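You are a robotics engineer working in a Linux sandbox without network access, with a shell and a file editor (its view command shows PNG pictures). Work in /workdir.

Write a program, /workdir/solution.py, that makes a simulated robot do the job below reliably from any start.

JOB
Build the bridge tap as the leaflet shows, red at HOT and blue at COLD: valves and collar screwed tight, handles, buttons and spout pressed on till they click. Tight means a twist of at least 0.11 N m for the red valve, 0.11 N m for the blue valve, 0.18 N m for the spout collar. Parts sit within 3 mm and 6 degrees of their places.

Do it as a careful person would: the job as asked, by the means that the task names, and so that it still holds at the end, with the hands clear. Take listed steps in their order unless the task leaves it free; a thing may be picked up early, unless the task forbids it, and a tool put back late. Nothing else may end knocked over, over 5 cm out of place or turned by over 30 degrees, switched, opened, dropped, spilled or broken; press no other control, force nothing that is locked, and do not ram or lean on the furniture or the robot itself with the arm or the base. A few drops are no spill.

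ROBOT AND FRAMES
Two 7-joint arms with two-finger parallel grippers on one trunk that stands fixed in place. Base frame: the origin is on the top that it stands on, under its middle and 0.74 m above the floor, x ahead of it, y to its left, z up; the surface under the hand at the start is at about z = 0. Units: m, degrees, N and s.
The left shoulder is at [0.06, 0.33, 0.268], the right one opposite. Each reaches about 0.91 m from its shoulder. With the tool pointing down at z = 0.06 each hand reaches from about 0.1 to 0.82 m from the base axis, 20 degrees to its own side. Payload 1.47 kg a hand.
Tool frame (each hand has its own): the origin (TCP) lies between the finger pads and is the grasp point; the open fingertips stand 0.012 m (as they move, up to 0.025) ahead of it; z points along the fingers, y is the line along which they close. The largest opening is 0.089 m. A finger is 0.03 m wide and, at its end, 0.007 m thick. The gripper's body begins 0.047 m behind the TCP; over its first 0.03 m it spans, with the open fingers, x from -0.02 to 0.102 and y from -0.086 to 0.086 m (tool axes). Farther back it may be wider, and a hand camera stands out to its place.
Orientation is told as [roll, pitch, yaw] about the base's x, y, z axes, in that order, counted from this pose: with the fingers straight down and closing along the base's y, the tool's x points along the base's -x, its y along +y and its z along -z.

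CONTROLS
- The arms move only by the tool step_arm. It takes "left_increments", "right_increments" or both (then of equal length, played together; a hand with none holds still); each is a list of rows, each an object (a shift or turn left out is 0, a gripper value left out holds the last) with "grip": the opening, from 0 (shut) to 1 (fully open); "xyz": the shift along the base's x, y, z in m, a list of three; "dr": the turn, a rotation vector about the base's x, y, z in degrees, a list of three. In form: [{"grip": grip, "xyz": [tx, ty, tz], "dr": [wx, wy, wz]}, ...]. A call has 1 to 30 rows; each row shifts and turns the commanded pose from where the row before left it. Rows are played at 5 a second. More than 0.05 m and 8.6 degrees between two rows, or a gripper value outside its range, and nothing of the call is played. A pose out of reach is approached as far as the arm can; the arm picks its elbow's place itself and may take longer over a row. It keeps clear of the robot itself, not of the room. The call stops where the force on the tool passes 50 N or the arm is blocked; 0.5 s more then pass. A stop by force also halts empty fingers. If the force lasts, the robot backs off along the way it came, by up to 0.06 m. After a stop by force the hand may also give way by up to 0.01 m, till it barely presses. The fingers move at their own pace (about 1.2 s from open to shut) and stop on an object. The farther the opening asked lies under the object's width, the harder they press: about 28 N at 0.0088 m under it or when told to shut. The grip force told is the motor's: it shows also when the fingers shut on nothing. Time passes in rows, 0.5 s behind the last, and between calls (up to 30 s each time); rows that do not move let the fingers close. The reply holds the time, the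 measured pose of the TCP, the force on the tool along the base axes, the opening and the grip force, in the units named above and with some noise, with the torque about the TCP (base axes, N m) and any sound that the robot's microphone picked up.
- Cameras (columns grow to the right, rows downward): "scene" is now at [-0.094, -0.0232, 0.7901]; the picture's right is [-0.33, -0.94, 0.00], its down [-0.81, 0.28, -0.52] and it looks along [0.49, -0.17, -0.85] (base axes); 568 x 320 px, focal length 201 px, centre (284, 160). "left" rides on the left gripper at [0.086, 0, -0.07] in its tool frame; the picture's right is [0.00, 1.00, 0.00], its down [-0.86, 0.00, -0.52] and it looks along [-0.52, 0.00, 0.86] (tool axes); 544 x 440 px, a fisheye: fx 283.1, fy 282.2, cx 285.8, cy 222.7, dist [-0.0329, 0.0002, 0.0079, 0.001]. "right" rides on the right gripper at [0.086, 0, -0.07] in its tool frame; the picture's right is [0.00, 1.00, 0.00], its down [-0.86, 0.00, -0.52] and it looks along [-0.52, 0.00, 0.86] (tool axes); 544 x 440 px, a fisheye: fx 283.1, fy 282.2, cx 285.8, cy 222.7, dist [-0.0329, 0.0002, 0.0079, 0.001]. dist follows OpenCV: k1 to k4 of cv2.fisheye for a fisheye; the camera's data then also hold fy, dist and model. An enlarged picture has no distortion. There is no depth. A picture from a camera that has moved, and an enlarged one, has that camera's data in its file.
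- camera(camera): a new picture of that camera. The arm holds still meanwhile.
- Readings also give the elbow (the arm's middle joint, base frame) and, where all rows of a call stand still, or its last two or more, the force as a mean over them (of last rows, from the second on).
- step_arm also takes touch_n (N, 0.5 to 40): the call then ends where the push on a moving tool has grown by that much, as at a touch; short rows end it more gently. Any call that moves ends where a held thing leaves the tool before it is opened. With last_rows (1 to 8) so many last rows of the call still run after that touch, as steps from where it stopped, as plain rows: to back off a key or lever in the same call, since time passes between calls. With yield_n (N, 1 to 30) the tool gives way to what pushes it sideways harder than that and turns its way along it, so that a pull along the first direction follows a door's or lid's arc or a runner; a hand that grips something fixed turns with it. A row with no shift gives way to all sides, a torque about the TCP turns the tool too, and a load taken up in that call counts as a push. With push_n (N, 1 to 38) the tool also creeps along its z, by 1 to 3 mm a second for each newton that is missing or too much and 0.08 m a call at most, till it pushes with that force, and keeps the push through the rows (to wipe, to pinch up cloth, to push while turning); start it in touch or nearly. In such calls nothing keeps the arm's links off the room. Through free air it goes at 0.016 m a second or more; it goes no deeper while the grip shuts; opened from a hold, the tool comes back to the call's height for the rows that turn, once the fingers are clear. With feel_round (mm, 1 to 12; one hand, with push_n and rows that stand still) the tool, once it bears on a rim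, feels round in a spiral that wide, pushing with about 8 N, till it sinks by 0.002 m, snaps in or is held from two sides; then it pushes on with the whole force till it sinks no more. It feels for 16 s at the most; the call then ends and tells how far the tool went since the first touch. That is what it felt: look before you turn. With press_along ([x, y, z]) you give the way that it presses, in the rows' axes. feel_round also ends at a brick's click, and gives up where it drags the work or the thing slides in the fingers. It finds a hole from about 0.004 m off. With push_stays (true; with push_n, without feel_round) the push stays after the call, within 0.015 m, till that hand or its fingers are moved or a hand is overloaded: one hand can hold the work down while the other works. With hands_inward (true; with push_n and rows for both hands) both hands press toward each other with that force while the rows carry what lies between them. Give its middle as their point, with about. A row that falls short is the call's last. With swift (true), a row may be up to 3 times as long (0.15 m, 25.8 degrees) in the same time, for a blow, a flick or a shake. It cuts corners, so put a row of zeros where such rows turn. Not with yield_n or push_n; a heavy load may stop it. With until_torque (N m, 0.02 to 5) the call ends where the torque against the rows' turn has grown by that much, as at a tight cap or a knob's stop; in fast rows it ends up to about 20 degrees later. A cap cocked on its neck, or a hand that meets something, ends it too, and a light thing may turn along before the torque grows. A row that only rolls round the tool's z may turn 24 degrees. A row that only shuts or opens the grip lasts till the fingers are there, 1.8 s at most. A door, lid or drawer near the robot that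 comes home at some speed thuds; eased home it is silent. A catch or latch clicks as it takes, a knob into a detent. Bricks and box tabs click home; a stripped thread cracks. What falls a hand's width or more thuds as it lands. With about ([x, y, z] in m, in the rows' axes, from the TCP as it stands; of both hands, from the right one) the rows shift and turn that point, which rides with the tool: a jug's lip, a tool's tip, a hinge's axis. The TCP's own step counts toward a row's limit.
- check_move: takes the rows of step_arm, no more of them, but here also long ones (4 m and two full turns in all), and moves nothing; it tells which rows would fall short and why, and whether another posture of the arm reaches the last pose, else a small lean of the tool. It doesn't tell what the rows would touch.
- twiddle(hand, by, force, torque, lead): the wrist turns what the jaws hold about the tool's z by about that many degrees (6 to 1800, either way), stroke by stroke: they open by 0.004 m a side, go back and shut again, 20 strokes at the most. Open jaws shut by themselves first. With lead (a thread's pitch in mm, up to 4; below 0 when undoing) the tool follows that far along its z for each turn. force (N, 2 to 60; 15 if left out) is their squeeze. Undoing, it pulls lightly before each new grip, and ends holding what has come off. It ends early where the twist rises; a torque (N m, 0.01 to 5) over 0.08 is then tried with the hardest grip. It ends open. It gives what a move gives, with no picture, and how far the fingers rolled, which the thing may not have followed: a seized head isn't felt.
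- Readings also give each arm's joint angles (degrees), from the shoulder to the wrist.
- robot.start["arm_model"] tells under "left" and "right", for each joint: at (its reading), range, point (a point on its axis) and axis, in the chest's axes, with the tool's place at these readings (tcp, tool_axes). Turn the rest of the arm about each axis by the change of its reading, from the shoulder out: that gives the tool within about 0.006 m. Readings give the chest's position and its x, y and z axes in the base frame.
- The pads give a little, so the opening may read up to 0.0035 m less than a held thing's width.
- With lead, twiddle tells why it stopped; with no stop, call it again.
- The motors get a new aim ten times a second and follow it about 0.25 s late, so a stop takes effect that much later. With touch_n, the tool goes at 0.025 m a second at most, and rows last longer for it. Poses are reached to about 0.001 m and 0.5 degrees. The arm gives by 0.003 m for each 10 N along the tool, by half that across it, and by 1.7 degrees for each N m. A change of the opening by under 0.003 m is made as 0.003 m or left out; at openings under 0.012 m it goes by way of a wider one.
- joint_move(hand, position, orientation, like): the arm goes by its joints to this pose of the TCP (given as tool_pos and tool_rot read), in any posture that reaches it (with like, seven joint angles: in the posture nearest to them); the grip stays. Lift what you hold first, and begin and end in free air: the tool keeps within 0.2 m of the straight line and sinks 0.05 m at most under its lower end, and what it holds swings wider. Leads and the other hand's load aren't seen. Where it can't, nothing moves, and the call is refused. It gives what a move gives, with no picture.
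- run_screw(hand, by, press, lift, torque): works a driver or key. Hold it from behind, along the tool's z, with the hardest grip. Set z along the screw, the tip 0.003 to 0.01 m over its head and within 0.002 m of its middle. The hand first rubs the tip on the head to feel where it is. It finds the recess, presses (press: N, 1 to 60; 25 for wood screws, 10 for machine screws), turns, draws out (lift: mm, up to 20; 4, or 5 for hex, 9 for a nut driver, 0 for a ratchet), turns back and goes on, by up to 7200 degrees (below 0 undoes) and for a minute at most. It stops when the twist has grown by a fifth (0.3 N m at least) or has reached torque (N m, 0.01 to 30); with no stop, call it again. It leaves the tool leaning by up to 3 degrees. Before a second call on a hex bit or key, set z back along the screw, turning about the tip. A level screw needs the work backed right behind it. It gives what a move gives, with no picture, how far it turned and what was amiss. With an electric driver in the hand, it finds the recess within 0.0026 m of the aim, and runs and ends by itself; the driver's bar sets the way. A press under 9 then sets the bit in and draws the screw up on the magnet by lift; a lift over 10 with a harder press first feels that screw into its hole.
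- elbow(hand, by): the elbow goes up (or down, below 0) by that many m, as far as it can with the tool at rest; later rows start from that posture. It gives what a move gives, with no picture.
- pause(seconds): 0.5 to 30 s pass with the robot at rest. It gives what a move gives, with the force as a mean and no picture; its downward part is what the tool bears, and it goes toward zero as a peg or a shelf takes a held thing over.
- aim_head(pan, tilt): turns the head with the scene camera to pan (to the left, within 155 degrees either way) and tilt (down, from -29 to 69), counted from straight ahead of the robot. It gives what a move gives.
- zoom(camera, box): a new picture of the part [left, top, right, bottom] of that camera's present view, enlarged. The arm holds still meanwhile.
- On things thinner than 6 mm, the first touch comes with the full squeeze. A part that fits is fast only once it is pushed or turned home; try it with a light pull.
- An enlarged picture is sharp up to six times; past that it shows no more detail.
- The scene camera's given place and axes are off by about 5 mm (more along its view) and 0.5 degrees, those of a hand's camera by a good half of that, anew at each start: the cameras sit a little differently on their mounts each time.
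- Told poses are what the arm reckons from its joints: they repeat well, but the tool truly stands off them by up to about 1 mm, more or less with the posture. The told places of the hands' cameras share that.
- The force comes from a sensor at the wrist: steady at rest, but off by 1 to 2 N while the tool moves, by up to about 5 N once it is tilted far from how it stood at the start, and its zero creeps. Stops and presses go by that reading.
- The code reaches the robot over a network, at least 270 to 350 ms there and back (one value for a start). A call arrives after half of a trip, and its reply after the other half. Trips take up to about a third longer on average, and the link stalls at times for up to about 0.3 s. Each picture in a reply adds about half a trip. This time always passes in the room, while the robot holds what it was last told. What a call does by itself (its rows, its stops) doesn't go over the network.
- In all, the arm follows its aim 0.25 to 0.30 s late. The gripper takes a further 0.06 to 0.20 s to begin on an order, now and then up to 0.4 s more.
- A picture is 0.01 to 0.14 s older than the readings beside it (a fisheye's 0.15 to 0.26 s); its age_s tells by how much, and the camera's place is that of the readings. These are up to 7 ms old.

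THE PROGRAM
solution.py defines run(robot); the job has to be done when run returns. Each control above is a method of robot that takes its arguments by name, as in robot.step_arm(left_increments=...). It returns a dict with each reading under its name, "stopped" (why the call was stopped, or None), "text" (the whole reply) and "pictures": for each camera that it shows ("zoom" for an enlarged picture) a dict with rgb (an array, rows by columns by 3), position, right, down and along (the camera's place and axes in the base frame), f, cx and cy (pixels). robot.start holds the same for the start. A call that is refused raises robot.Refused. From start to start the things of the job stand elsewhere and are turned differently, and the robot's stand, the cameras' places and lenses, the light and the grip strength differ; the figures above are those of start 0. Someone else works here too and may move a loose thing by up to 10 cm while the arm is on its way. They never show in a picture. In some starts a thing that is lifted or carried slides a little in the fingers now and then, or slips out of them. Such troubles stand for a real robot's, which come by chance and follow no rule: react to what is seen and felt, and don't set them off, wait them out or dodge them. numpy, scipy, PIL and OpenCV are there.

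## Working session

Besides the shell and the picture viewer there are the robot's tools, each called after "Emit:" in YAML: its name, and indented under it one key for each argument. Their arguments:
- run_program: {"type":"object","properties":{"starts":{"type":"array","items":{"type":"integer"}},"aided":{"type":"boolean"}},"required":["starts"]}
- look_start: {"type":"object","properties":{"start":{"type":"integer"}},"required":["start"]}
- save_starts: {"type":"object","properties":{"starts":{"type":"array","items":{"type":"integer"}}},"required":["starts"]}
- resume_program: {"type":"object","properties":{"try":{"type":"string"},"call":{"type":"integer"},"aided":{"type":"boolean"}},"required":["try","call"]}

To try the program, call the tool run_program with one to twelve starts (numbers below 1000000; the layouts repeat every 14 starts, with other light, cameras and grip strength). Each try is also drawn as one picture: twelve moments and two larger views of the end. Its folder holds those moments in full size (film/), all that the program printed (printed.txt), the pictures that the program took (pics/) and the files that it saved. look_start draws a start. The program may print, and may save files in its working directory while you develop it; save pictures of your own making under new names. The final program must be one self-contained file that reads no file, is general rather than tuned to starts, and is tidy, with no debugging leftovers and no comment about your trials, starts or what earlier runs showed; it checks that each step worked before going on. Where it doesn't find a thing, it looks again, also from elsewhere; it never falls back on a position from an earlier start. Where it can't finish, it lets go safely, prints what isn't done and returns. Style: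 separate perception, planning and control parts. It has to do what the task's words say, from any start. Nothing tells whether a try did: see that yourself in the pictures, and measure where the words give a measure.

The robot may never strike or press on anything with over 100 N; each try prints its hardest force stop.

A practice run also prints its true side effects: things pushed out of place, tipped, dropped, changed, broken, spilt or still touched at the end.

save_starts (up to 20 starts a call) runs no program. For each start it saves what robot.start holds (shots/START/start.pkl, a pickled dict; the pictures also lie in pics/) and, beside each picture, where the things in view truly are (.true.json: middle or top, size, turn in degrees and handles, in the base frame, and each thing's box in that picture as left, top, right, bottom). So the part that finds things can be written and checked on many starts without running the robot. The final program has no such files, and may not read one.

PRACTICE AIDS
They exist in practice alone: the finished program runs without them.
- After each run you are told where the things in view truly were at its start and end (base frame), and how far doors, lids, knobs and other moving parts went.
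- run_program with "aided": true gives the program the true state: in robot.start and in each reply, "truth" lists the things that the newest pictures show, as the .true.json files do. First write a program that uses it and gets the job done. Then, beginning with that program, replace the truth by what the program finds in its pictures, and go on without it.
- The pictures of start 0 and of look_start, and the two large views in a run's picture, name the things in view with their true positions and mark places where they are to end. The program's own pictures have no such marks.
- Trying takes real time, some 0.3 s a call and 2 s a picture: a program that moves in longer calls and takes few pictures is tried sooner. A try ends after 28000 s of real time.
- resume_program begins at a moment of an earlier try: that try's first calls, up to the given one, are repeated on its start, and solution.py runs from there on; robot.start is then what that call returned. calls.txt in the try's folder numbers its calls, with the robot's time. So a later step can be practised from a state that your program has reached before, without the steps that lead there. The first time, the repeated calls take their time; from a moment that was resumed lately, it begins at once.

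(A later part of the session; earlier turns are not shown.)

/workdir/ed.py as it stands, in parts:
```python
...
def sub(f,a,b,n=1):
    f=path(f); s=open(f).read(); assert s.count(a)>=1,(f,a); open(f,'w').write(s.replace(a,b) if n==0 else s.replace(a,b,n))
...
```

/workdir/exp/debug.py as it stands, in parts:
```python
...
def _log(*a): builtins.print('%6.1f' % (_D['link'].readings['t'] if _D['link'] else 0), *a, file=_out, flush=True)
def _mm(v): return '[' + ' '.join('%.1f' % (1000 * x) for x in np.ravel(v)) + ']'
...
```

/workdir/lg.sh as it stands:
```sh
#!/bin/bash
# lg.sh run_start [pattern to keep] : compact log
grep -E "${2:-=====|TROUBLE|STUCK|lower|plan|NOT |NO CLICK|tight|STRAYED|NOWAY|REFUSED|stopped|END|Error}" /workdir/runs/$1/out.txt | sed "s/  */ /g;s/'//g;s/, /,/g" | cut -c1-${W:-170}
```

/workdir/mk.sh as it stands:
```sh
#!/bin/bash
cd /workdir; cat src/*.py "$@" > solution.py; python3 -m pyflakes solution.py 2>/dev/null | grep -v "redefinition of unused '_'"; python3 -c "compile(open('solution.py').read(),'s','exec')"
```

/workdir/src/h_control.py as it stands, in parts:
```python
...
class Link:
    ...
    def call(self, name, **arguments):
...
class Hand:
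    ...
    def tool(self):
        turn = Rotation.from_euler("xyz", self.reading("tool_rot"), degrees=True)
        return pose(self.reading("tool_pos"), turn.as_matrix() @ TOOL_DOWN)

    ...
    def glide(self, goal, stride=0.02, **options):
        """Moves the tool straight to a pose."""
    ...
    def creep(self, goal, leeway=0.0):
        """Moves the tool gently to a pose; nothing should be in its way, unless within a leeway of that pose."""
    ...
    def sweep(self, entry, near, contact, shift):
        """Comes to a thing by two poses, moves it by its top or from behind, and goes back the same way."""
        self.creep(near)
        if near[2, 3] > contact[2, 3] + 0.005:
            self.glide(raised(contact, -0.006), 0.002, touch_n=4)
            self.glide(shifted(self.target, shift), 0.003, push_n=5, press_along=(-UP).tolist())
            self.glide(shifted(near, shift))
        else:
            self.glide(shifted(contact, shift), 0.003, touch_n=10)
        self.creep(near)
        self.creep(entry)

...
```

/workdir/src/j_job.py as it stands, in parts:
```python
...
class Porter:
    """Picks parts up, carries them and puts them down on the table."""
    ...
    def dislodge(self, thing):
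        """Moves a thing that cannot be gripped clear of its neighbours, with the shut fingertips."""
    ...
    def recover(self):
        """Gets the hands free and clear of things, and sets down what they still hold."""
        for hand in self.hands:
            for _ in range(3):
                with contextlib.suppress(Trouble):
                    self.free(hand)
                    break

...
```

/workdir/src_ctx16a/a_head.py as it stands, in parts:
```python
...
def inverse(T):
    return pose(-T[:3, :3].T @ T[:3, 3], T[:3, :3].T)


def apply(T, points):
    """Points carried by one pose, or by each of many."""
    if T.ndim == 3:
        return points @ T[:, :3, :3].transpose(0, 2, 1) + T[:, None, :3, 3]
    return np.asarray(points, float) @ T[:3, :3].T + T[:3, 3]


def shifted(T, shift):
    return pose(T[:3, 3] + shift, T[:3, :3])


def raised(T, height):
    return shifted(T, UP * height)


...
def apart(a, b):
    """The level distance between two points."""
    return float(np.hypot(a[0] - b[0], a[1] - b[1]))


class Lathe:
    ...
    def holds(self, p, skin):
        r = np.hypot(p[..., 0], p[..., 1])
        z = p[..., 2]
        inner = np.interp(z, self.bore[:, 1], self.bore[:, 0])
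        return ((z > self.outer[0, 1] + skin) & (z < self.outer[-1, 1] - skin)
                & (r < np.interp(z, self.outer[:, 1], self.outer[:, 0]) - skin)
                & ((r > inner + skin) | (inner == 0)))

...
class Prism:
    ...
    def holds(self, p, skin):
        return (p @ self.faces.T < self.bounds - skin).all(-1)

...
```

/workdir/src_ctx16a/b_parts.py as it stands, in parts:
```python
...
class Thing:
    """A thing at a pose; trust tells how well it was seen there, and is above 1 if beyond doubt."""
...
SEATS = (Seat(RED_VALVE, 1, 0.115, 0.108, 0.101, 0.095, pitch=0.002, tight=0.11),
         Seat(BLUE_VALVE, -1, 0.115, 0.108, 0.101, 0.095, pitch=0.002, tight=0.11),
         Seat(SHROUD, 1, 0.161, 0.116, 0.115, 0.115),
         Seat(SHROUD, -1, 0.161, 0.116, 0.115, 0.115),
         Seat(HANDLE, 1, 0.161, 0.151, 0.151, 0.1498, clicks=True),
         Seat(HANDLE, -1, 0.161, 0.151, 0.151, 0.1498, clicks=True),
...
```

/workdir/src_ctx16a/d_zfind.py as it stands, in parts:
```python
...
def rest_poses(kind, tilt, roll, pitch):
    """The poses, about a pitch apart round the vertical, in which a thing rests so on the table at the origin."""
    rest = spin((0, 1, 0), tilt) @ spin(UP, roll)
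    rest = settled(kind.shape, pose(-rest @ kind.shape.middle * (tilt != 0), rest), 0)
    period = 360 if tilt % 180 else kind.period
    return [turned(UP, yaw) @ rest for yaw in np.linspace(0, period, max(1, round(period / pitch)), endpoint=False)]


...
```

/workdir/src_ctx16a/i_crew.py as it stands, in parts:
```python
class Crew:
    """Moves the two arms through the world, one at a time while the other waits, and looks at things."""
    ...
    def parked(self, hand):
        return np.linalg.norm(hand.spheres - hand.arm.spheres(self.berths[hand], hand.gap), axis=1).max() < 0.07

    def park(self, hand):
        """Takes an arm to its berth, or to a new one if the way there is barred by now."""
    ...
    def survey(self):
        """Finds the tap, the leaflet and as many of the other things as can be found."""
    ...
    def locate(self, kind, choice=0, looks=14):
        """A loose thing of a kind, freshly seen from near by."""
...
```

Emit:
run_program:
  starts: [5,4]
  aided: true

```text
start 5: the program ran to its end; ended at 508 s after 269 calls; force stops 0; side effects: none; picture: runs/063_start5/film.png
truly, at the start (base frame, m): valve shroud middle [0.006, -0.539, 0.016], turned -163.0 degrees; valve shroud middle [0.056, -0.176, 0.016], turned 7.0 degrees; nylon bush middle [0.389, -0.366, 0.013], turned 46.0 degrees; red valve middle [0.212, 0.037, 0.041], turned -95.0 degrees; cross handle middle [0.095, 0.207, 0.011], turned 19.0 degrees; red index button middle [0.28, 0.078, 0.008], turned -87.0 degrees; blue valve middle [0.127, 0.092, 0.012], turned 116.0 degrees; cross handle middle [0.457, 0.145, 0.011], turned 69.0 degrees; blue index button middle [0.406, 0.072, 0.008], turned -68.0 degrees; spout collar middle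 [0.292, -0.344, 0.013], turned -136.0 degrees; swan neck spout middle [0.262, -0.579, 0.092], turned -21.0 degrees; spout block middle [0.27, -0.558, 0.02], turned -21.0 degrees; leaflet middle [0.548, -0.243, 0.133], turned -93.0 degrees; valve block middle [0.214, 0.065, 0.01], turned -95.0 degrees
truly, at the end (base frame, m): valve shroud middle [0.006, -0.539, 0.016], turned -163.0 degrees; valve shroud middle [0.056, -0.176, 0.016], turned 7.0 degrees; nylon bush middle [0.377, -0.064, 0.014], turned -47.0 degrees; red valve middle [0.345, -0.179, 0.012], turned 118.0 degrees; cross handle middle [0.095, 0.207, 0.011], turned 19.0 degrees; red index button middle [0.149, -0.366, 0.01], turned 91.0 degrees; blue valve middle [0.127, 0.092, 0.012], turned 116.0 degrees; cross handle middle [0.457, 0.145, 0.011], turned 69.0 degrees; blue index button middle [0.406, 0.072, 0.008], turned -68.0 degrees; spout collar middle [0.292, -0.344, 0.013], turned -136.0 degrees; swan neck spout middle [0.262, -0.579, 0.092], turned -21.0 degrees; spout block middle [0.27, -0.558, 0.02], turned -21.0 degrees

start 4: the program ran to its end; ended at 702 s after 370 calls; force stops 0; side effects: none; picture: runs/063_start4/film.png
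truly, at the start (base frame, m): valve shroud middle [0.159, -0.151, 0.016], turned 4.0 degrees; valve shroud middle [0.178, -0.378, 0.016], turned -108.0 degrees; nylon bush middle [0.147, -0.098, 0.013], turned -77.0 degrees; red valve middle [0.12, 0.173, 0.012], turned -142.0 degrees; cross handle middle [0.191, 0.393, 0.011], turned -107.0 degrees; red index button middle [0.309, 0.017, 0.008], turned -170.0 degrees; blue valve middle [0.264, 0.226, 0.012], turned -2.0 degrees; cross handle middle [0.282, 0.297, 0.011], turned -61.0 degrees; blue index button middle [0.305, 0.136, 0.008], turned -6.0 degrees; spout collar middle [0.298, -0.271, 0.013], turned -148.0 degrees; swan neck spout middle [0.361, -0.427, 0.092], turned -27.0 degrees; leaflet middle [0.54, -0.07, 0.133], turned -87.0 degrees; valve block middle [0.2, 0.2, 0.01], turned -90.0 degrees
truly, at the end (base frame, m): valve shroud middle [0.159, -0.151, 0.016], turned 4.0 degrees; valve shroud middle [0.178, -0.378, 0.016], turned -108.0 degrees; nylon bush middle [0.371, 0.2, 0.014], turned -179.0 degrees; red valve middle [0.385, -0.076, 0.012], turned 90.0 degrees; cross handle middle [0.191, 0.393, 0.011], turned -107.0 degrees; red index button middle [0.364, 0.028, 0.009], turned 179.0 degrees; blue valve middle [0.264, 0.226, 0.012], turned -2.0 degrees; cross handle middle [0.282, 0.297, 0.011], turned -61.0 degrees; blue index button middle [0.305, 0.136, 0.008], turned -6.0 degrees; spout collar middle [0.298, -0.271, 0.013], turned -148.0 degrees; swan neck spout middle [0.361, -0.427, 0.092], turned -27.0 degrees
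```

```bash
cd /workdir; for s in 5 4; do echo "--- $s"; W=150 ./lg.sh 063_start$s "=====|TROUBLE|INJECT|SETUP|OFF THE|GIVE UP|LOCATED|NO PLAN|SWEEP|stopped|Error|NOT | plan|heard" | head -70; done
```

```text
--- 5
 51.3 ===== red index button at HOT
 64.2 plan [278.9 77.7 7.8] tilt 0 right RELAY>0 cost 0.5 gap 31.0 lean 0/0 0.8s
 108.5 INJECT board [268.4 -119.1 62.6] 0.025
 135.7 LOCATED tilt 90 truth ([269.0 -133.0 40.0],[0.5 -0.4 1.3],90)
 148.8 SWEEP right push lean 30 [-37.5 0.0 -0.0]
 156.6 SETUP the right hand fell short
 156.6 TROUBLE the right hand fell short [_run,sweep,creep] call 97
 162.9 ===== red valve at HOT
 169.9 plan [210.7 37.0 41.0] tilt 0 right RELAY>90 cost 3.4 gap 34.8 lean 30/30 80.1s
 246.5 INJECT board [269.0 -133.2 81.6] 0.004
 258.8 LOCATED tilt 90 truth ([326.0 -154.0 12.0],[0.9 -0.2 -0.0],90)
 269.0 LOCATED tilt 91 truth ([326.0 -154.0 12.0],[0.8 -0.5 0.0],90)
 269.0 plan [325.2 -153.5 12.0] tilt 91 left RELAY>90 cost 0.8 gap 39.8 lean 1/90 2.5s
 302.1 stopped 159 stopped in row 5 (left hand): the held thing left the tool; the commanded pose is now the measured one
 302.1 TROUBLE the red valve slipped out of the fingers [_run,fetch,pick,glide,move,play,checked] call 159
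 305.8 GIVE UP red valve
 305.8 ===== nylon bush
 312.0 plan [388.1 -366.9 12.5] tilt 0 right RELAY>0 cost 0.8 gap 42.0 lean 0/0 1.7s
 370.1 INJECT board [266.7 -168.9 52.2] 0.004
 409.6 LOCATED tilt 180 truth ([301.0 -185.0 13.0],[0.7 -0.0 0.5],180)
 440.4 LOCATED tilt 180 truth ([301.0 -185.0 13.0],[1.0 -0.1 0.5],180)
 440.4 plan [300.0 -184.9 12.5] tilt 180 left RELAY>90 cost 2.6 gap 37.2 lean 30/150 1.9s
 497.5 OFF THE BOARD nylon bush
--- 4
 56.4 ===== red index button at HOT
 74.8 plan [309.2 16.2 7.8] tilt 0 right RELAY>0 cost 0.7 gap 31.0 lean 0/0 0.5s
 118.6 INJECT board [268.3 -48.4 62.7] 0.025
 147.5 LOCATED tilt 90 truth ([308.0 -50.0 10.0],[-0.8 0.9 0.8],90)
 180.9 LOCATED tilt 90 truth ([308.0 -50.0 10.0],[-0.8 0.7 0.8],90)
 180.9 plan [308.8 -50.7 9.2] tilt 90 right RELAY>90 cost 1.7 gap 31.0 lean 15/105 0.5s
 198.2 NOT THERE
 229.2 LOCATED tilt 90 truth ([413.0 -58.0 10.0],[-0.4 0.5 0.8],90)
 229.2 plan [413.4 -58.5 9.2] tilt 90 right RELAY>30 cost 1.7 gap 31.0 lean 0/90 1.0s
 278.2 OFF THE BOARD red index button
 278.2 ===== red valve at HOT
 291.4 plan [120.6 173.2 12.0] tilt 90 right RELAY>90 cost 0.8 gap 79.0 lean 15/92 3.1s
 350.2 INJECT board [264.8 -31.1 70.1] 0.012
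 362.6 LOCATED tilt 91 truth ([322.0 -57.0 12.0],[-0.2 0.5 0.0],90)
 374.4 LOCATED tilt 90 truth ([322.0 -57.0 12.0],[-0.4 0.4 -0.1],90)
 374.4 plan [322.4 -57.4 12.1] tilt 90 left RELAY>90 cost 0.7 gap 79.0 lean 0/90 1.3s
 421.4 OFF THE BOARD red valve
 421.4 ===== nylon bush
 429.4 plan [146.8 -98.3 12.5] tilt 0 left RELAY>0 cost 0.6 gap 42.0 lean 0/0 1.7s
 478.9 INJECT board [262.2 -87.0 51.8] 0.004
 541.2 LOCATED tilt 180 truth ([423.0 -172.0 13.0],[-0.3 1.4 0.5],180)
 608.7 LOCATED tilt 180 truth ([423.0 -172.0 13.0],[-0.4 1.3 0.5],180)
 608.7 plan [423.4 -173.3 12.5] tilt 180 left RELAY>90 cost 2.9 gap 37.2 lean 30/150 48.0s
 692.2 OFF THE BOARD nylon bush
```

```bash
cd /workdir; awk '$1>=88 && $1<=101' runs/063_start5/moves.txt | cut -c1-420
```

```text
88 134.7 join r [   7.  -15.  -10.  150.   19.   69. -148.]  | [0.3075, -0.2659, 0.1303] [-0.1, 31.3, -45.1] lag [-19.1 18.3 -43.0][0.1 0.2 -0.0] F [0.3, -0.7, 0.5] M [0.06, 0.02, -0.02] 0.0156 0.0 [   8.  -15.  -11.  150.   19.   69. -148.]  
89 135.7 step r (1, {})  | [0.3078, -0.2661, 0.1306] [0.0, 31.2, -45.1] lag [-0.5 -0.2 0.1][0.0 0.0 -0.1] F [0.3, -0.7, 0.6] M [0.05, 0.01, -0.01] 0.0156 0.1 [   8.  -15.  -11.  150.   19.   69. -148.]  
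91 143.6 step r (1, {'grip': 0.0})  | [0.3078, -0.2661, 0.1306] [0.0, 31.2, -45.1] lag [-0.5 -0.2 0.1][0.0 0.0 -0.1] F [0.4, -0.7, 0.5] M [0.06, 0.02, -0.02] 0.0 22.6 [   8.  -15.  -11.  150.   19.   69. -148.]  
92 145.8 join r [  20.   -7.   -0.  139.   24.   69. -143.]  | [0.325, -0.1445, 0.146] [-0.3, 30.0, -30.2] lag [16.7 121.4 15.5][-0.9 -0.8 15.0] F [0.2, -0.4, 0.4] M [0.02, 0.0, -0.01] 0.0 22.8 [  20.   -6.    0.  139.   24.   70. -143.]  
93 147.8 join r [  21.   -0.    0.  142.   26.   61. -147.]  | [0.3248, -0.1438, 0.0956] [-0.3, 30.0, -30.1] lag [0.2 -0.4 -50.0][-0.2 0.1 0.1] F [0.3, -0.1, 0.3] M [-0.01, 0.02, 0.01] 0.0 22.7 [  20.   -0.    1.  142.   26.   61. -146.]  
94 148.8 step r (1, {})  | [0.3249, -0.1439, 0.0957] [-0.3, 30.0, -30.2] lag [0.3 -0.5 0.1][-0.2 0.1 -0.0] F [0.2, 0.0, 0.3] M [-0.03, 0.01, 0.01] 0.0 22.3 [  20.   -0.    1.  142.   26.   61. -146.]  
95 151.5 step r (9, {'xyz': [-0.0019, 0.0011, -0.0038], 'dr': [-0.0, -0.0, -0.0]}) {'touch_n': 7} | [0.3075, -0.1338, 0.0612] [-0.3, 30.1, -30.2] lag [0.2 -0.4 0.2][-0.2 0.2 -0.0] F [0.2, -0.2, 0.3] M [0.01, 0.01, 0.0] 0.0 22.8 [  22.    3.    2.  145.   30.   54. -148.]  
96 154.7 step r (15, {'xyz': [-0.0028, 0.0, 0.0], 'dr': [0.0, 0.0, -0.0]}) {'touch_n': 10} | [0.2831, -0.1336, 0.0655] [0.1, 29.9, -30.3] lag [18.3 -0.2 4.5][0.0 -0.1 -0.3] F [0.2, 0.0, 0.2] M [-0.02, 0.02, 0.0] 0.0 23.0 [  22.   -2.    4.  150.   31.   54. -147.]  stopped in row 12 (right hand): the force on the tool changed by as much as was asked; the commanded pose now lies on the row's line, as far along as 
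97 156.6 step r (5, {'xyz': [0.0048, -0.0, 0.0], 'dr': [0.0, 0.0, -0.0]}) {'touch_n': 7} | [0.3069, -0.1337, 0.0659] [0.1, 29.9, -30.3] lag [-0.4 -0.3 4.9][0.0 -0.1 -0.3] F [-0.2, 0.0, 0.2] M [-0.02, -0.03, -0.01] 0.0 22.8 [  22.    2.    3.  146.   30.   55. -148.]  
98 158.4 step l (5, {})  | [0.3437, 0.6144, 0.398] [0.2, 2.1, -135.1] lag [-0.1 0.2 -0.2][-0.1 -0.2 -0.1] F [0.2, -0.1, -0.1] M [0.03, 0.03, 0.01] 0.016 0.0 [-44. -15.  -1. 105.  -0.  88.   0.]  
99 160.3 step r (5, {})  | [0.3067, -0.1335, 0.0659] [0.1, 29.9, -30.2] lag [-0.6 -0.1 4.9][0.0 -0.1 -0.2] F [-0.2, -0.2, 0.2] M [0.0, -0.03, -0.02] 0.0 22.8 [  22.    2.    3.  146.   30.   55. -148.]  
100 162.9 step r (9, {'xyz': [0.0009, -0.0006, 0.0048], 'dr': [0.0028, -0.0144, -0.027]}) {'touch_n': 15} | [0.3153, -0.1388, 0.109] [0.2, 29.8, -30.2] lag [-0.3 -0.1 4.5][0.0 -0.1 -0.0] F [-0.2, -0.3, 0.6] M [0.01, -0.04, -0.03] 0.0 22.6 [  20.   -4.    2.  143.   26.   62. -145.]  
101 164.5 join r [  20.  -10.    1.  140.   25.   71. -141.]  | [0.315, -0.1391, 0.1591] [0.2, 29.8, -30.2] lag [-0.6 -0.4 54.6][0.0 -0.1 -0.0] F [-0.3, -0.3, -0.1] M [0.02, -0.01, -0.03] 0.0 22.4 [  20.  -10.    1.  140.   25.   71. -141.]  
```

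```bash
cd /workdir; python3 - <<'E'
from ed import *
sub('src/h_control.py','''        self.creep(near)
        self.creep(entry)

    def turn''','''        for T in (near, entry):
            self.glide(T, 0.005, touch_n=10)

    def turn''')
E
cat > exp/sweep.py <<'E'


# ---- practice harness: sweeps under the bridge with nothing there, and real parts swept on the table ----
def _run(robot):
    crew = Crew(robot); crew.survey(); porter = Porter(crew); w = crew.world; _D['world'] = w
    rng = np.random.default_rng(int(abs(crew.hands[0].tool[0, 3]) * 1e4))
    def truth(hand, kind, near):
        return min((np.array(t['centre']) for cam in (hand.side, 'scene') for t in crew.link.call('camera', camera=cam)['truth'] if t['name'] == kind.name), key=lambda c: apart(c, near), default=near * np.nan)
    real = porter.found_again
    for k in (0, 6, 9, 8, 4):
        kind = SEATS[k].kind; _log('=====', 'ghost', kind.name); porter.found_again = lambda h, t: t
        for _ in range(200):
            tilt, roll = (kind.rests + kind.falls)[rng.integers(len(kind.rests + kind.falls))]
            P = rest_poses(kind, tilt, roll, 10); T = P[rng.integers(len(P))]; p = np.array([rng.uniform(-.012, .012), rng.uniform(-.06, .06), 0.0296])
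            T = shifted(T, apply(w.tap.place, p) - apply(T, kind.shape.middle) * (1, 1, 0))
            if not w.tap.kind.shape.holds(apply(inverse(w.tap.place) @ raised(T, 0.001), kind.shape.cloud), 0).any(): break
        try: porter.dislodge(Thing(kind, T, 1.5)); [crew.park(h) for h in crew.hands]
        except Trouble: porter.recover()
    w.fallen.clear(); porter.found_again = real; whole = ways_to_shift
    for k, skip in ((0, 6), (6, 6), (9, 12), (1, 12), (7, 12), (8, 6)):
        kind = SEATS[k].kind; _log('=====', 'real', kind.name, skip)
        globals()['ways_to_shift'] = lambda th, sh: itertools.islice(whole(th, sh), skip, None)
        try:
            th = crew.locate(kind, 0, 4); a = th.middle; porter.dislodge(th); h = next(h for h in crew.hands if not crew.parked(h))
            b = truth(h, kind, a); _log(' MOVED', _mm(b - a))
        except Trouble: porter.recover()
    for h in crew.hands: crew.park(h)
E
./mk.sh exp/debug.py exp/sweep.py
```

```text
(no output)
```

Emit:
run_program:
  starts: [5,0,4]
  aided: true

```text
start 5: the program ran to its end; ended at 447 s after 229 calls; force stops 0; side effects: none; picture: runs/064_start5/film.png
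truly, at the start (base frame, m): valve shroud middle [0.006, -0.539, 0.016], turned -163.0 degrees; valve shroud middle [0.056, -0.176, 0.016], turned 7.0 degrees; nylon bush middle [0.389, -0.366, 0.013], turned 46.0 degrees; red valve middle [0.212, 0.037, 0.041], turned -95.0 degrees; cross handle middle [0.095, 0.207, 0.011], turned 19.0 degrees; red index button middle [0.28, 0.078, 0.008], turned -87.0 degrees; blue valve middle [0.127, 0.092, 0.012], turned 116.0 degrees; cross handle middle [0.457, 0.145, 0.011], turned 69.0 degrees; blue index button middle [0.406, 0.072, 0.008], turned -68.0 degrees; spout collar middle [0.292, -0.344, 0.013], turned -136.0 degrees; swan neck spout middle [0.262, -0.579, 0.092], turned -21.0 degrees; spout block middle [0.27, -0.558, 0.02], turned -21.0 degrees; leaflet middle [0.548, -0.243, 0.133], turned -93.0 degrees; valve block middle [0.214, 0.065, 0.01], turned -95.0 degrees
truly, at the end (base frame, m): valve shroud middle [0.006, -0.539, 0.016], turned -163.0 degrees; valve shroud middle [0.056, -0.176, 0.016], turned 7.0 degrees; nylon bush middle [0.389, -0.366, 0.013], turned 46.0 degrees; red valve middle [0.212, 0.037, 0.041], turned -95.0 degrees; cross handle middle [0.095, 0.207, 0.011], turned 19.0 degrees; blue valve middle [0.115, 0.111, 0.012], turned 120.0 degrees; cross handle middle [0.457, 0.145, 0.011], turned 69.0 degrees; blue index button middle [0.386, 0.054, 0.008], turned -78.0 degrees; spout collar middle [0.292, -0.386, 0.013], turned -132.0 degrees; swan neck spout middle [0.262, -0.579, 0.092], turned -21.0 degrees; spout block middle [0.27, -0.558, 0.02], turned -21.0 degrees

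start 0: the program ran to its end; ended at 478 s after 231 calls; force stops 0; side effects: none; picture: runs/064_start0/film.png
truly, at the start (base frame, m): valve shroud middle [0.413, -0.673, 0.016], turned -138.0 degrees; valve shroud middle [0.315, -0.503, 0.016], turned 49.0 degrees; nylon bush middle [0.271, -0.341, 0.013], turned -16.0 degrees; red valve middle [0.173, -0.208, 0.012], turned -105.0 degrees; cross handle middle [0.067, -0.176, 0.011], turned -37.0 degrees; red index button middle [0.294, -0.117, 0.008], turned -53.0 degrees; blue valve middle [0.138, -0.073, 0.012], turned -141.0 degrees; cross handle middle [0.125, 0.043, 0.011], turned -45.0 degrees; blue index button middle [0.303, -0.062, 0.008], turned 56.0 degrees; spout collar middle [0.413, -0.165, 0.013], turned -97.0 degrees; swan neck spout middle [0.719, -0.425, 0.092], turned 45.0 degrees; leaflet middle [0.534, -0.062, 0.133], turned -47.0 degrees; valve block middle [0.141, -0.141, 0.01], turned -45.0 degrees; spout block middle [0.703, -0.41, 0.02], turned 45.0 degrees
truly, at the end (base frame, m): valve shroud middle [0.413, -0.673, 0.016], turned -138.0 degrees; valve shroud middle [0.315, -0.503, 0.016], turned 49.0 degrees; nylon bush middle [0.246, -0.366, 0.013], turned -16.0 degrees; red valve middle [0.173, -0.208, 0.012], turned -102.0 degrees; cross handle middle [0.067, -0.176, 0.011], turned -37.0 degrees; red index button middle [0.294, -0.117, 0.008], turned -53.0 degrees; blue valve middle [0.12, -0.056, 0.012], turned -159.0 degrees; cross handle middle [0.125, 0.043, 0.011], turned -45.0 degrees; blue index button middle [0.303, -0.06, 0.008], turned 56.0 degrees; spout collar middle [0.389, -0.148, 0.013], turned -102.0 degrees; swan neck spout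 middle [0.719, -0.425, 0.092], turned 45.0 degrees

start 4: the program ran to its end; ended at 456 s after 223 calls; force stops 0; side effects: none; picture: runs/064_start4/film.png
truly, at the start (base frame, m): valve shroud middle [0.159, -0.151, 0.016], turned 4.0 degrees; valve shroud middle [0.178, -0.378, 0.016], turned -108.0 degrees; nylon bush middle [0.147, -0.098, 0.013], turned -77.0 degrees; red valve middle [0.12, 0.173, 0.012], turned -142.0 degrees; cross handle middle [0.191, 0.393, 0.011], turned -107.0 degrees; red index button middle [0.309, 0.017, 0.008], turned -170.0 degrees; blue valve middle [0.264, 0.226, 0.012], turned -2.0 degrees; cross handle middle [0.282, 0.297, 0.011], turned -61.0 degrees; blue index button middle [0.305, 0.136, 0.008], turned -6.0 degrees; spout collar middle [0.298, -0.271, 0.013], turned -148.0 degrees; swan neck spout middle [0.361, -0.427, 0.092], turned -27.0 degrees; leaflet middle [0.54, -0.07, 0.133], turned -87.0 degrees; valve block middle [0.2, 0.2, 0.01], turned -90.0 degrees
truly, at the end (base frame, m): valve shroud middle [0.159, -0.151, 0.016], turned 4.0 degrees; valve shroud middle [0.178, -0.378, 0.016], turned -108.0 degrees; nylon bush middle [0.118, -0.081, 0.013], turned -77.0 degrees; red valve middle [0.064, 0.138, 0.012], turned -142.0 degrees; cross handle middle [0.191, 0.393, 0.011], turned -107.0 degrees; red index button middle [0.317, 0.016, 0.009], turned -164.0 degrees; blue valve middle [0.264, 0.205, 0.012], turned -19.0 degrees; cross handle middle [0.282, 0.297, 0.011], turned -61.0 degrees; blue index button middle [0.307, 0.138, 0.008], turned -5.0 degrees; spout collar middle [0.274, -0.295, 0.013], turned -150.0 degrees; swan neck spout middle [0.361, -0.427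, 0.092], turned -27.0 degrees
```

```bash
cd /workdir; for s in 5 0 4; do echo "--- $s"; W=150 ./lg.sh 064_start$s "=====|TROUBLE|MOVED|SWEEP|stopped|Error|NOT |heard|REFUSED|STRAYED" | head -70;  grep "touch_n': 10\|push_n" runs/064_start$s/moves.txt | grep "stopped\|push_n" | cut -c1-300; done
```

```text
--- 5
 52.3 ===== ghost red valve
 75.1 SWEEP right push lean 45 [-23.2 -6.2 0.0]
 92.9 ===== ghost red index button
 113.0 SWEEP right push lean 75 [35.0 0.0 0.0]
 141.7 ===== ghost spout collar
 158.4 SWEEP left push lean 30 [23.2 -6.2 0.0]
 179.4 ===== ghost nylon bush
 201.8 SWEEP left push lean 60 [12.6 -3.4 0.0]
 223.9 ===== ghost cross handle
 235.3 SWEEP right push lean 30 [-24.0 0.0 0.0]
 256.5 ===== real red valve 6
 275.1 NOT THERE
 275.1 MOVED [-0.2 -0.6 -0.0]
 275.1 ===== real red index button 6
 295.0 SWEEP left top lean 40 [35.0 0.0 0.0]
 311.1 MOVED [7.5 -0.7 1.2]
 311.1 ===== real spout collar 12
 330.5 SWEEP left push lean 60 [-0.0 -35.0 0.0]
 343.1 MOVED [0.1 -42.2 0.3]
 343.1 ===== real blue valve 12
 367.5 SWEEP left push lean 30 [-12.0 20.8 0.0]
 379.7 MOVED [-13.0 19.0 -0.1]
 379.7 ===== real blue index button 12
 398.4 SWEEP left push lean 30 [-17.5 -30.3 0.0]
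 411.1 MOVED [-19.5 -17.6 0.3]
 411.1 ===== real nylon bush 6
 434.0 NOT THERE
 434.0 MOVED [0.3 0.6 0.5]
147 304.9 step l (12, {'xyz': [0.0029, 0.0, 0.0], 'dr': [-0.0, -0.0, 0.0]}) {'push_n': 5} | [0.328, 0.0829, 0.0261] [40.0, 0.2, 120.0] lag [-0.1 0.5 -11.0][-0.2 -0.1 -0.0] F [0.1, -0.2, 0.5] M [0.05, -0.03, 0.0] 0.0 23.4 [ 22.  20.   4. 132.  37.  59. -63.]  
--- 0
 81.5 ===== ghost red valve
 105.0 SWEEP right push lean 75 [30.3 17.5 0.0]
 127.9 ===== ghost red index button
 127.9 TROUBLE the red index button cannot be reached [_run,dislodge] call 68
 138.7 ===== ghost spout collar
 152.6 SWEEP right push lean 75 [30.3 17.5 0.0]
 175.2 ===== ghost nylon bush
 191.9 SWEEP right push lean 60 [17.0 17.0 0.0]
 214.1 ===== ghost cross handle
 229.4 SWEEP right push lean 75 [9.1 33.8 0.0]
 251.1 ===== real red valve 6
 267.1 SWEEP left top lean 40 [-30.3 -17.5 0.0]
 283.3 MOVED [0.4 1.0 -0.0]
 283.3 ===== real red index button 6
 302.7 NOT THERE
 302.7 MOVED [-0.0 0.8 0.3]
 302.7 ===== real spout collar 12
 330.9 SWEEP right push lean 45 [-33.8 9.1 0.0]
 344.6 MOVED [-24.4 18.3 0.3]
 344.6 ===== real blue valve 12
 377.4 SWEEP right push lean 45 [-24.7 24.7 0.0]
 391.2 MOVED [-16.3 17.2 -0.1]
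 391.2 ===== real blue index button 12
 410.5 SWEEP right push lean 30 [-17.5 30.3 0.0]
 415.0 TROUBLE the right hand met something [_run,dislodge,sweep,creep] call 202
 421.6 ===== real nylon bush 6
 450.2 SWEEP right top lean 40 [-24.7 -24.7 0.0]
 469.7 MOVED [-25.9 -26.3 0.5]
132 276.8 step l (12, {'xyz': [-0.0025, -0.0015, 0.0], 'dr': [0.0, 0.0, 0.0]}) {'push_n': 5} | [0.1493, -0.2308, 0.035] [0.3, 40.0, 60.1] lag [0.7 -1.0 -17.4][0.1 0.2 -0.1] F [0.7, -0.1, 0.3] M [0.04, 0.06, -0.08] 0.0 22.8 [  70.   28.    8.  120.   86.   23. -124.]  
222 463.7 step r (12, {'xyz': [-0.0021, -0.0021, 0.0], 'dr': [0.0, 0.0, 0.0]}) {'push_n': 5} | [0.2482, -0.3777, 0.0466] [40.1, -0.2, 30.1] lag [0.6 -0.5 -0.2][0.2 -0.1 0.1] F [1.0, 1.0, 3.5] M [0.02, 0.02, 0.0] 0.0 23.0 [-36.   0.   3. 155.  19.  63. 102.]  
--- 4
 56.0 ===== ghost red valve
 78.5 SWEEP right top lean 40 [35.0 0.0 0.0]
 102.1 ===== ghost red index button
 102.1 TROUBLE the red index button cannot be reached [_run,dislodge] call 54
 112.5 ===== ghost spout collar
 125.7 SWEEP left push lean 45 [-35.0 0.0 0.0]
 146.2 ===== ghost nylon bush
 162.9 SWEEP right push lean 60 [-11.3 6.5 0.0]
 181.8 ===== ghost cross handle
 198.1 SWEEP left push lean 30 [12.6 3.4 0.0]
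 218.0 ===== real red valve 6
 236.3 NOT THERE
 236.3 MOVED [-56.6 -35.7 -0.0]
 236.3 ===== real red index button 6
 253.9 SWEEP left top lean 40 [35.0 0.0 0.0]
 269.7 MOVED [7.6 0.6 1.2]
 269.7 ===== real spout collar 12
 287.9 SWEEP left push lean 30 [-24.7 -24.7 0.0]
 300.7 MOVED [-24.8 -23.9 0.3]
 300.7 ===== real blue valve 12
 329.7 SWEEP left push lean 45 [17.5 -30.3 0.0]
 343.6 MOVED [-0.1 -20.1 -0.3]
 343.6 ===== real blue index button 12
 376.8 SWEEP right push lean 30 [30.3 17.5 0.0]
 381.2 TROUBLE the right hand met something [_run,dislodge,sweep,creep] call 187
 390.0 ===== real nylon bush 6
 423.9 SWEEP left top lean 40 [-30.3 17.5 0.0]
 441.5 MOVED [-28.9 17.3 0.5]
47 86.7 step r (12, {'xyz': [0.0029, 0.0, 0.0], 'dr': [0.0, 0.0, 0.0]}) {'push_n': 5} | [0.2928, -0.0052, 0.0516] [40.1, -0.1, 59.9] lag [-0.2 -0.1 -19.9][0.1 0.0 -0.1] F [-0.2, -0.3, 0.2] M [0.03, -0.08, -0.03] 0.0 22.5 [ 22.  18.  15. 131.  40.  56. 128.]  
125 263.7 step l (12, {'xyz': [0.0029, 0.0, 0.0], 'dr': [0.0, 0.0, 0.0]}) {'push_n': 5} | [0.3505, 0.0178, 0.0369] [0.1, 40.0, 30.3] lag [-0.8 0.2 -7.1][0.1 0.0 0.2] F [0.0, 0.1, 1.1] M [0.05, -0.09, 0.02] 0.0 23.1 [  28.   26.    3.  121.   38.   61. -146.]  
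212 435.4 step l (12, {'xyz': [-0.0025, 0.0015, 0.0], 'dr': [0.0, 0.0, 0.0]}) {'push_n': 5} | [0.108, -0.0856, 0.0467] [-40.2, 0.3, 120.2] lag [1.8 -2.3 -0.2][-0.2 -0.3 0.2] F [2.4, -0.6, 5.1] M [0.01, -0.11, -0.06] 0.0 22.4 [ 64.  33.  38. 116. -49.  79.  71.]  
```

```bash
cd /workdir; awk '$1>=199 && $1<=203' runs/064_start0/moves.txt | cut -c1-330; awk '$1>=184 && $1<=188' runs/064_start4/moves.txt | cut -c1-330; grep -n "def fingers_shape" -B12 -A32 src/e_arm.py src/b_parts.py | cut -d- -f3- | head -80
```

```text
199 409.4 join r [  26.    8.    3.  138.   31.   55. -144.]  | [0.329, -0.0885, 0.066] [-0.1, 30.0, -30.2] lag [-34.8 -1.1 -61.8][-0.6 -0.4 7.6] F [0.2, 0.0, -0.1] M [0.01, 0.05, 0.01] 0.0 22.8 [  25.    8.    4.  138.   31.   55. -144.]  
200 410.5 step r (1, {})  | [0.3292, -0.0885, 0.0661] [-0.1, 29.9, -30.3] lag [0.0 -0.3 0.0][-0.1 -0.0 -0.3] F [0.2, 0.1, 0.0] M [0.0, 0.04, 0.01] 0.0 22.5 [  25.    8.    4.  138.   31.   55. -144.]  
202 415.0 step r (8, {'xyz': [-0.0022, 0.0012, -0.0043], 'dr': [0.0, -0.0, -0.0]}) {'touch_n': 7} | [0.3132, -0.0792, 0.0354] [-0.1, 30.0, -30.3] lag [1.2 -0.6 3.9][-0.1 0.0 -0.2] F [0.1, -0.7, 2.4] M [0.0, 0.06, 0.02] 0.0 22.9 [  26.   12.    5.  140.   34.   49. -145.]  stopped in row 8 (right hand): the force on the tool chan
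203 416.9 step l (5, {})  | [0.3337, 0.2815, 0.4001] [0.1, 2.1, 169.8] lag [-0.2 -0.2 0.0][-0.1 -0.1 -0.2] F [0.0, 0.2, -0.1] M [-0.03, 0.0, 0.0] 0.0159 0.1 [ 10. -38.   0. 122.   0.  94.  -0.]  
184 375.7 join r [ 71.  18.   3. 126. -52.  39. -64.]  | [0.2689, 0.1262, 0.0659] [0.0, -30.1, -0.2] lag [-0.7 0.1 -50.2][-0.0 -0.1 -0.2] F [0.2, -0.6, 0.0] M [0.05, 0.07, 0.06] 0.0 22.5 [ 67.  18.   7. 126. -53.  40. -63.]  
185 376.8 step r (1, {})  | [0.269, 0.1261, 0.0662] [0.0, -30.0, -0.2] lag [-0.6 -0.0 0.1][-0.0 0.0 -0.2] F [0.3, -0.4, 0.1] M [0.02, 0.09, 0.05] 0.0 22.8 [ 67.  18.   7. 126. -53.  40. -63.]  
187 381.2 step r (8, {'xyz': [0.0024, 0.0001, -0.0043], 'dr': [-0.0, 0.0, -0.0]}) {'touch_n': 7} | [0.2873, 0.1276, 0.0354] [0.3, -30.1, -0.3] lag [-1.2 1.0 3.9][0.3 -0.1 -0.1] F [0.1, -0.3, 0.4] M [0.02, 0.08, 0.04] 0.0 22.0 [ 68.  24.   3. 124. -57.  36. -60.]  stopped in row 8 (right hand): the force on the tool changed by as
188 383.1 step l (5, {})  | [0.3184, 0.6377, 0.3983] [0.0, 1.9, -129.8] lag [0.1 -0.4 0.2][-0.1 0.1 0.2] F [0.3, 0.4, -0.4] M [-0.06, 0.04, -0.02] 0.0161 0.1 [-49. -15.  -1. 105.  -0.  88.   0.]  
def fingertip(gap):
    """How far the fingertips stand ahead of the TCP at an opening."""
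    return float(np.sqrt(0.055 ** 2 - (gap / 2 - 0.009) ** 2) - 0.0302)


@functools.lru_cache(maxsize=64)
src/b_parts.py:7:def fingers_shape(gap):
    """The ends of both fingers at an opening, in the tool frame."""
    half, tip, flat = gap / 2 / MM, fingertip(gap) / MM, turned((1, 0, 0), 90)
    layers = ((rectangle(-14.73, 14.73, tip - 38.5, tip - 1.15, 2.8), 0, 2),
              (rectangle(-16.1, 16.1, tip - 40, tip, 3.9), 2, 6.9),
              (rectangle(-8, 8, tip - 38, tip - 11.5), 6.9, 13.9))
    return Shape([Prism(face, side * (half + inner), side * (half + outer), flat, "dark")
                  for side in (-1, 1) for face, inner, outer in layers], 0.001)


def valve_shape(colour):
    return Shape([Lathe([(7.6, 0), (8.9, 1.4), (8.9, 20)], colour=colour),
                  Lathe([(13.88, 20), (13.88, 30.3)], sides=6, colour="brass"),
                  Lathe([(9.4, 30.3), (9.4, 42)], colour=colour),
                  Lathe([(4, 42), (4, 65), (3, 66)], sides=24, colour="brass")])


def handle_shape():
    ball = [(5.65 * np.cos(a), 24.2 + 5.65 * np.sin(a)) for a in np.radians([-35, -10, 10, 30, 50, 70, 89])]
    arms = [Lathe([(3.6, 9), (3.6, 20)] + ball, sides=24,
                  place=turned(UP, 90 * k) @ pose((0, 0, 0.012), spin((0, 1, 0), 90))) for k in range(4)]
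    sockets = [(6.3, 0), (4.5, 1.8), (4.5, 11), (0, 11), (0, 16), (6.3, 16), (6.3, 20.75), (7.6, 22)]
    return Shape([Lathe([(10, 0), (10, 22)], sockets)] + arms)


def button_shape(colour):
    return Shape([Lathe([(4.7, 0), (5.7, 1.3), (5.7, 5.6)], colour="brass"),
                  Lathe([(9.2, 5.6), (9.2, 13.6), (7.95, 15.5)], colour=colour)])


def shroud_shape():
    return Shape([Lathe([(19.6, 0), (19.6, 3), (18.5, 5.5), (18.5, 20.8), (16.9, 26), (14, 29.5), (9, 31)],
                        [(14.6, 0), (14.6, 19), (13, 22.5), (4.7, 27.5), (4.7, 31)])])
```

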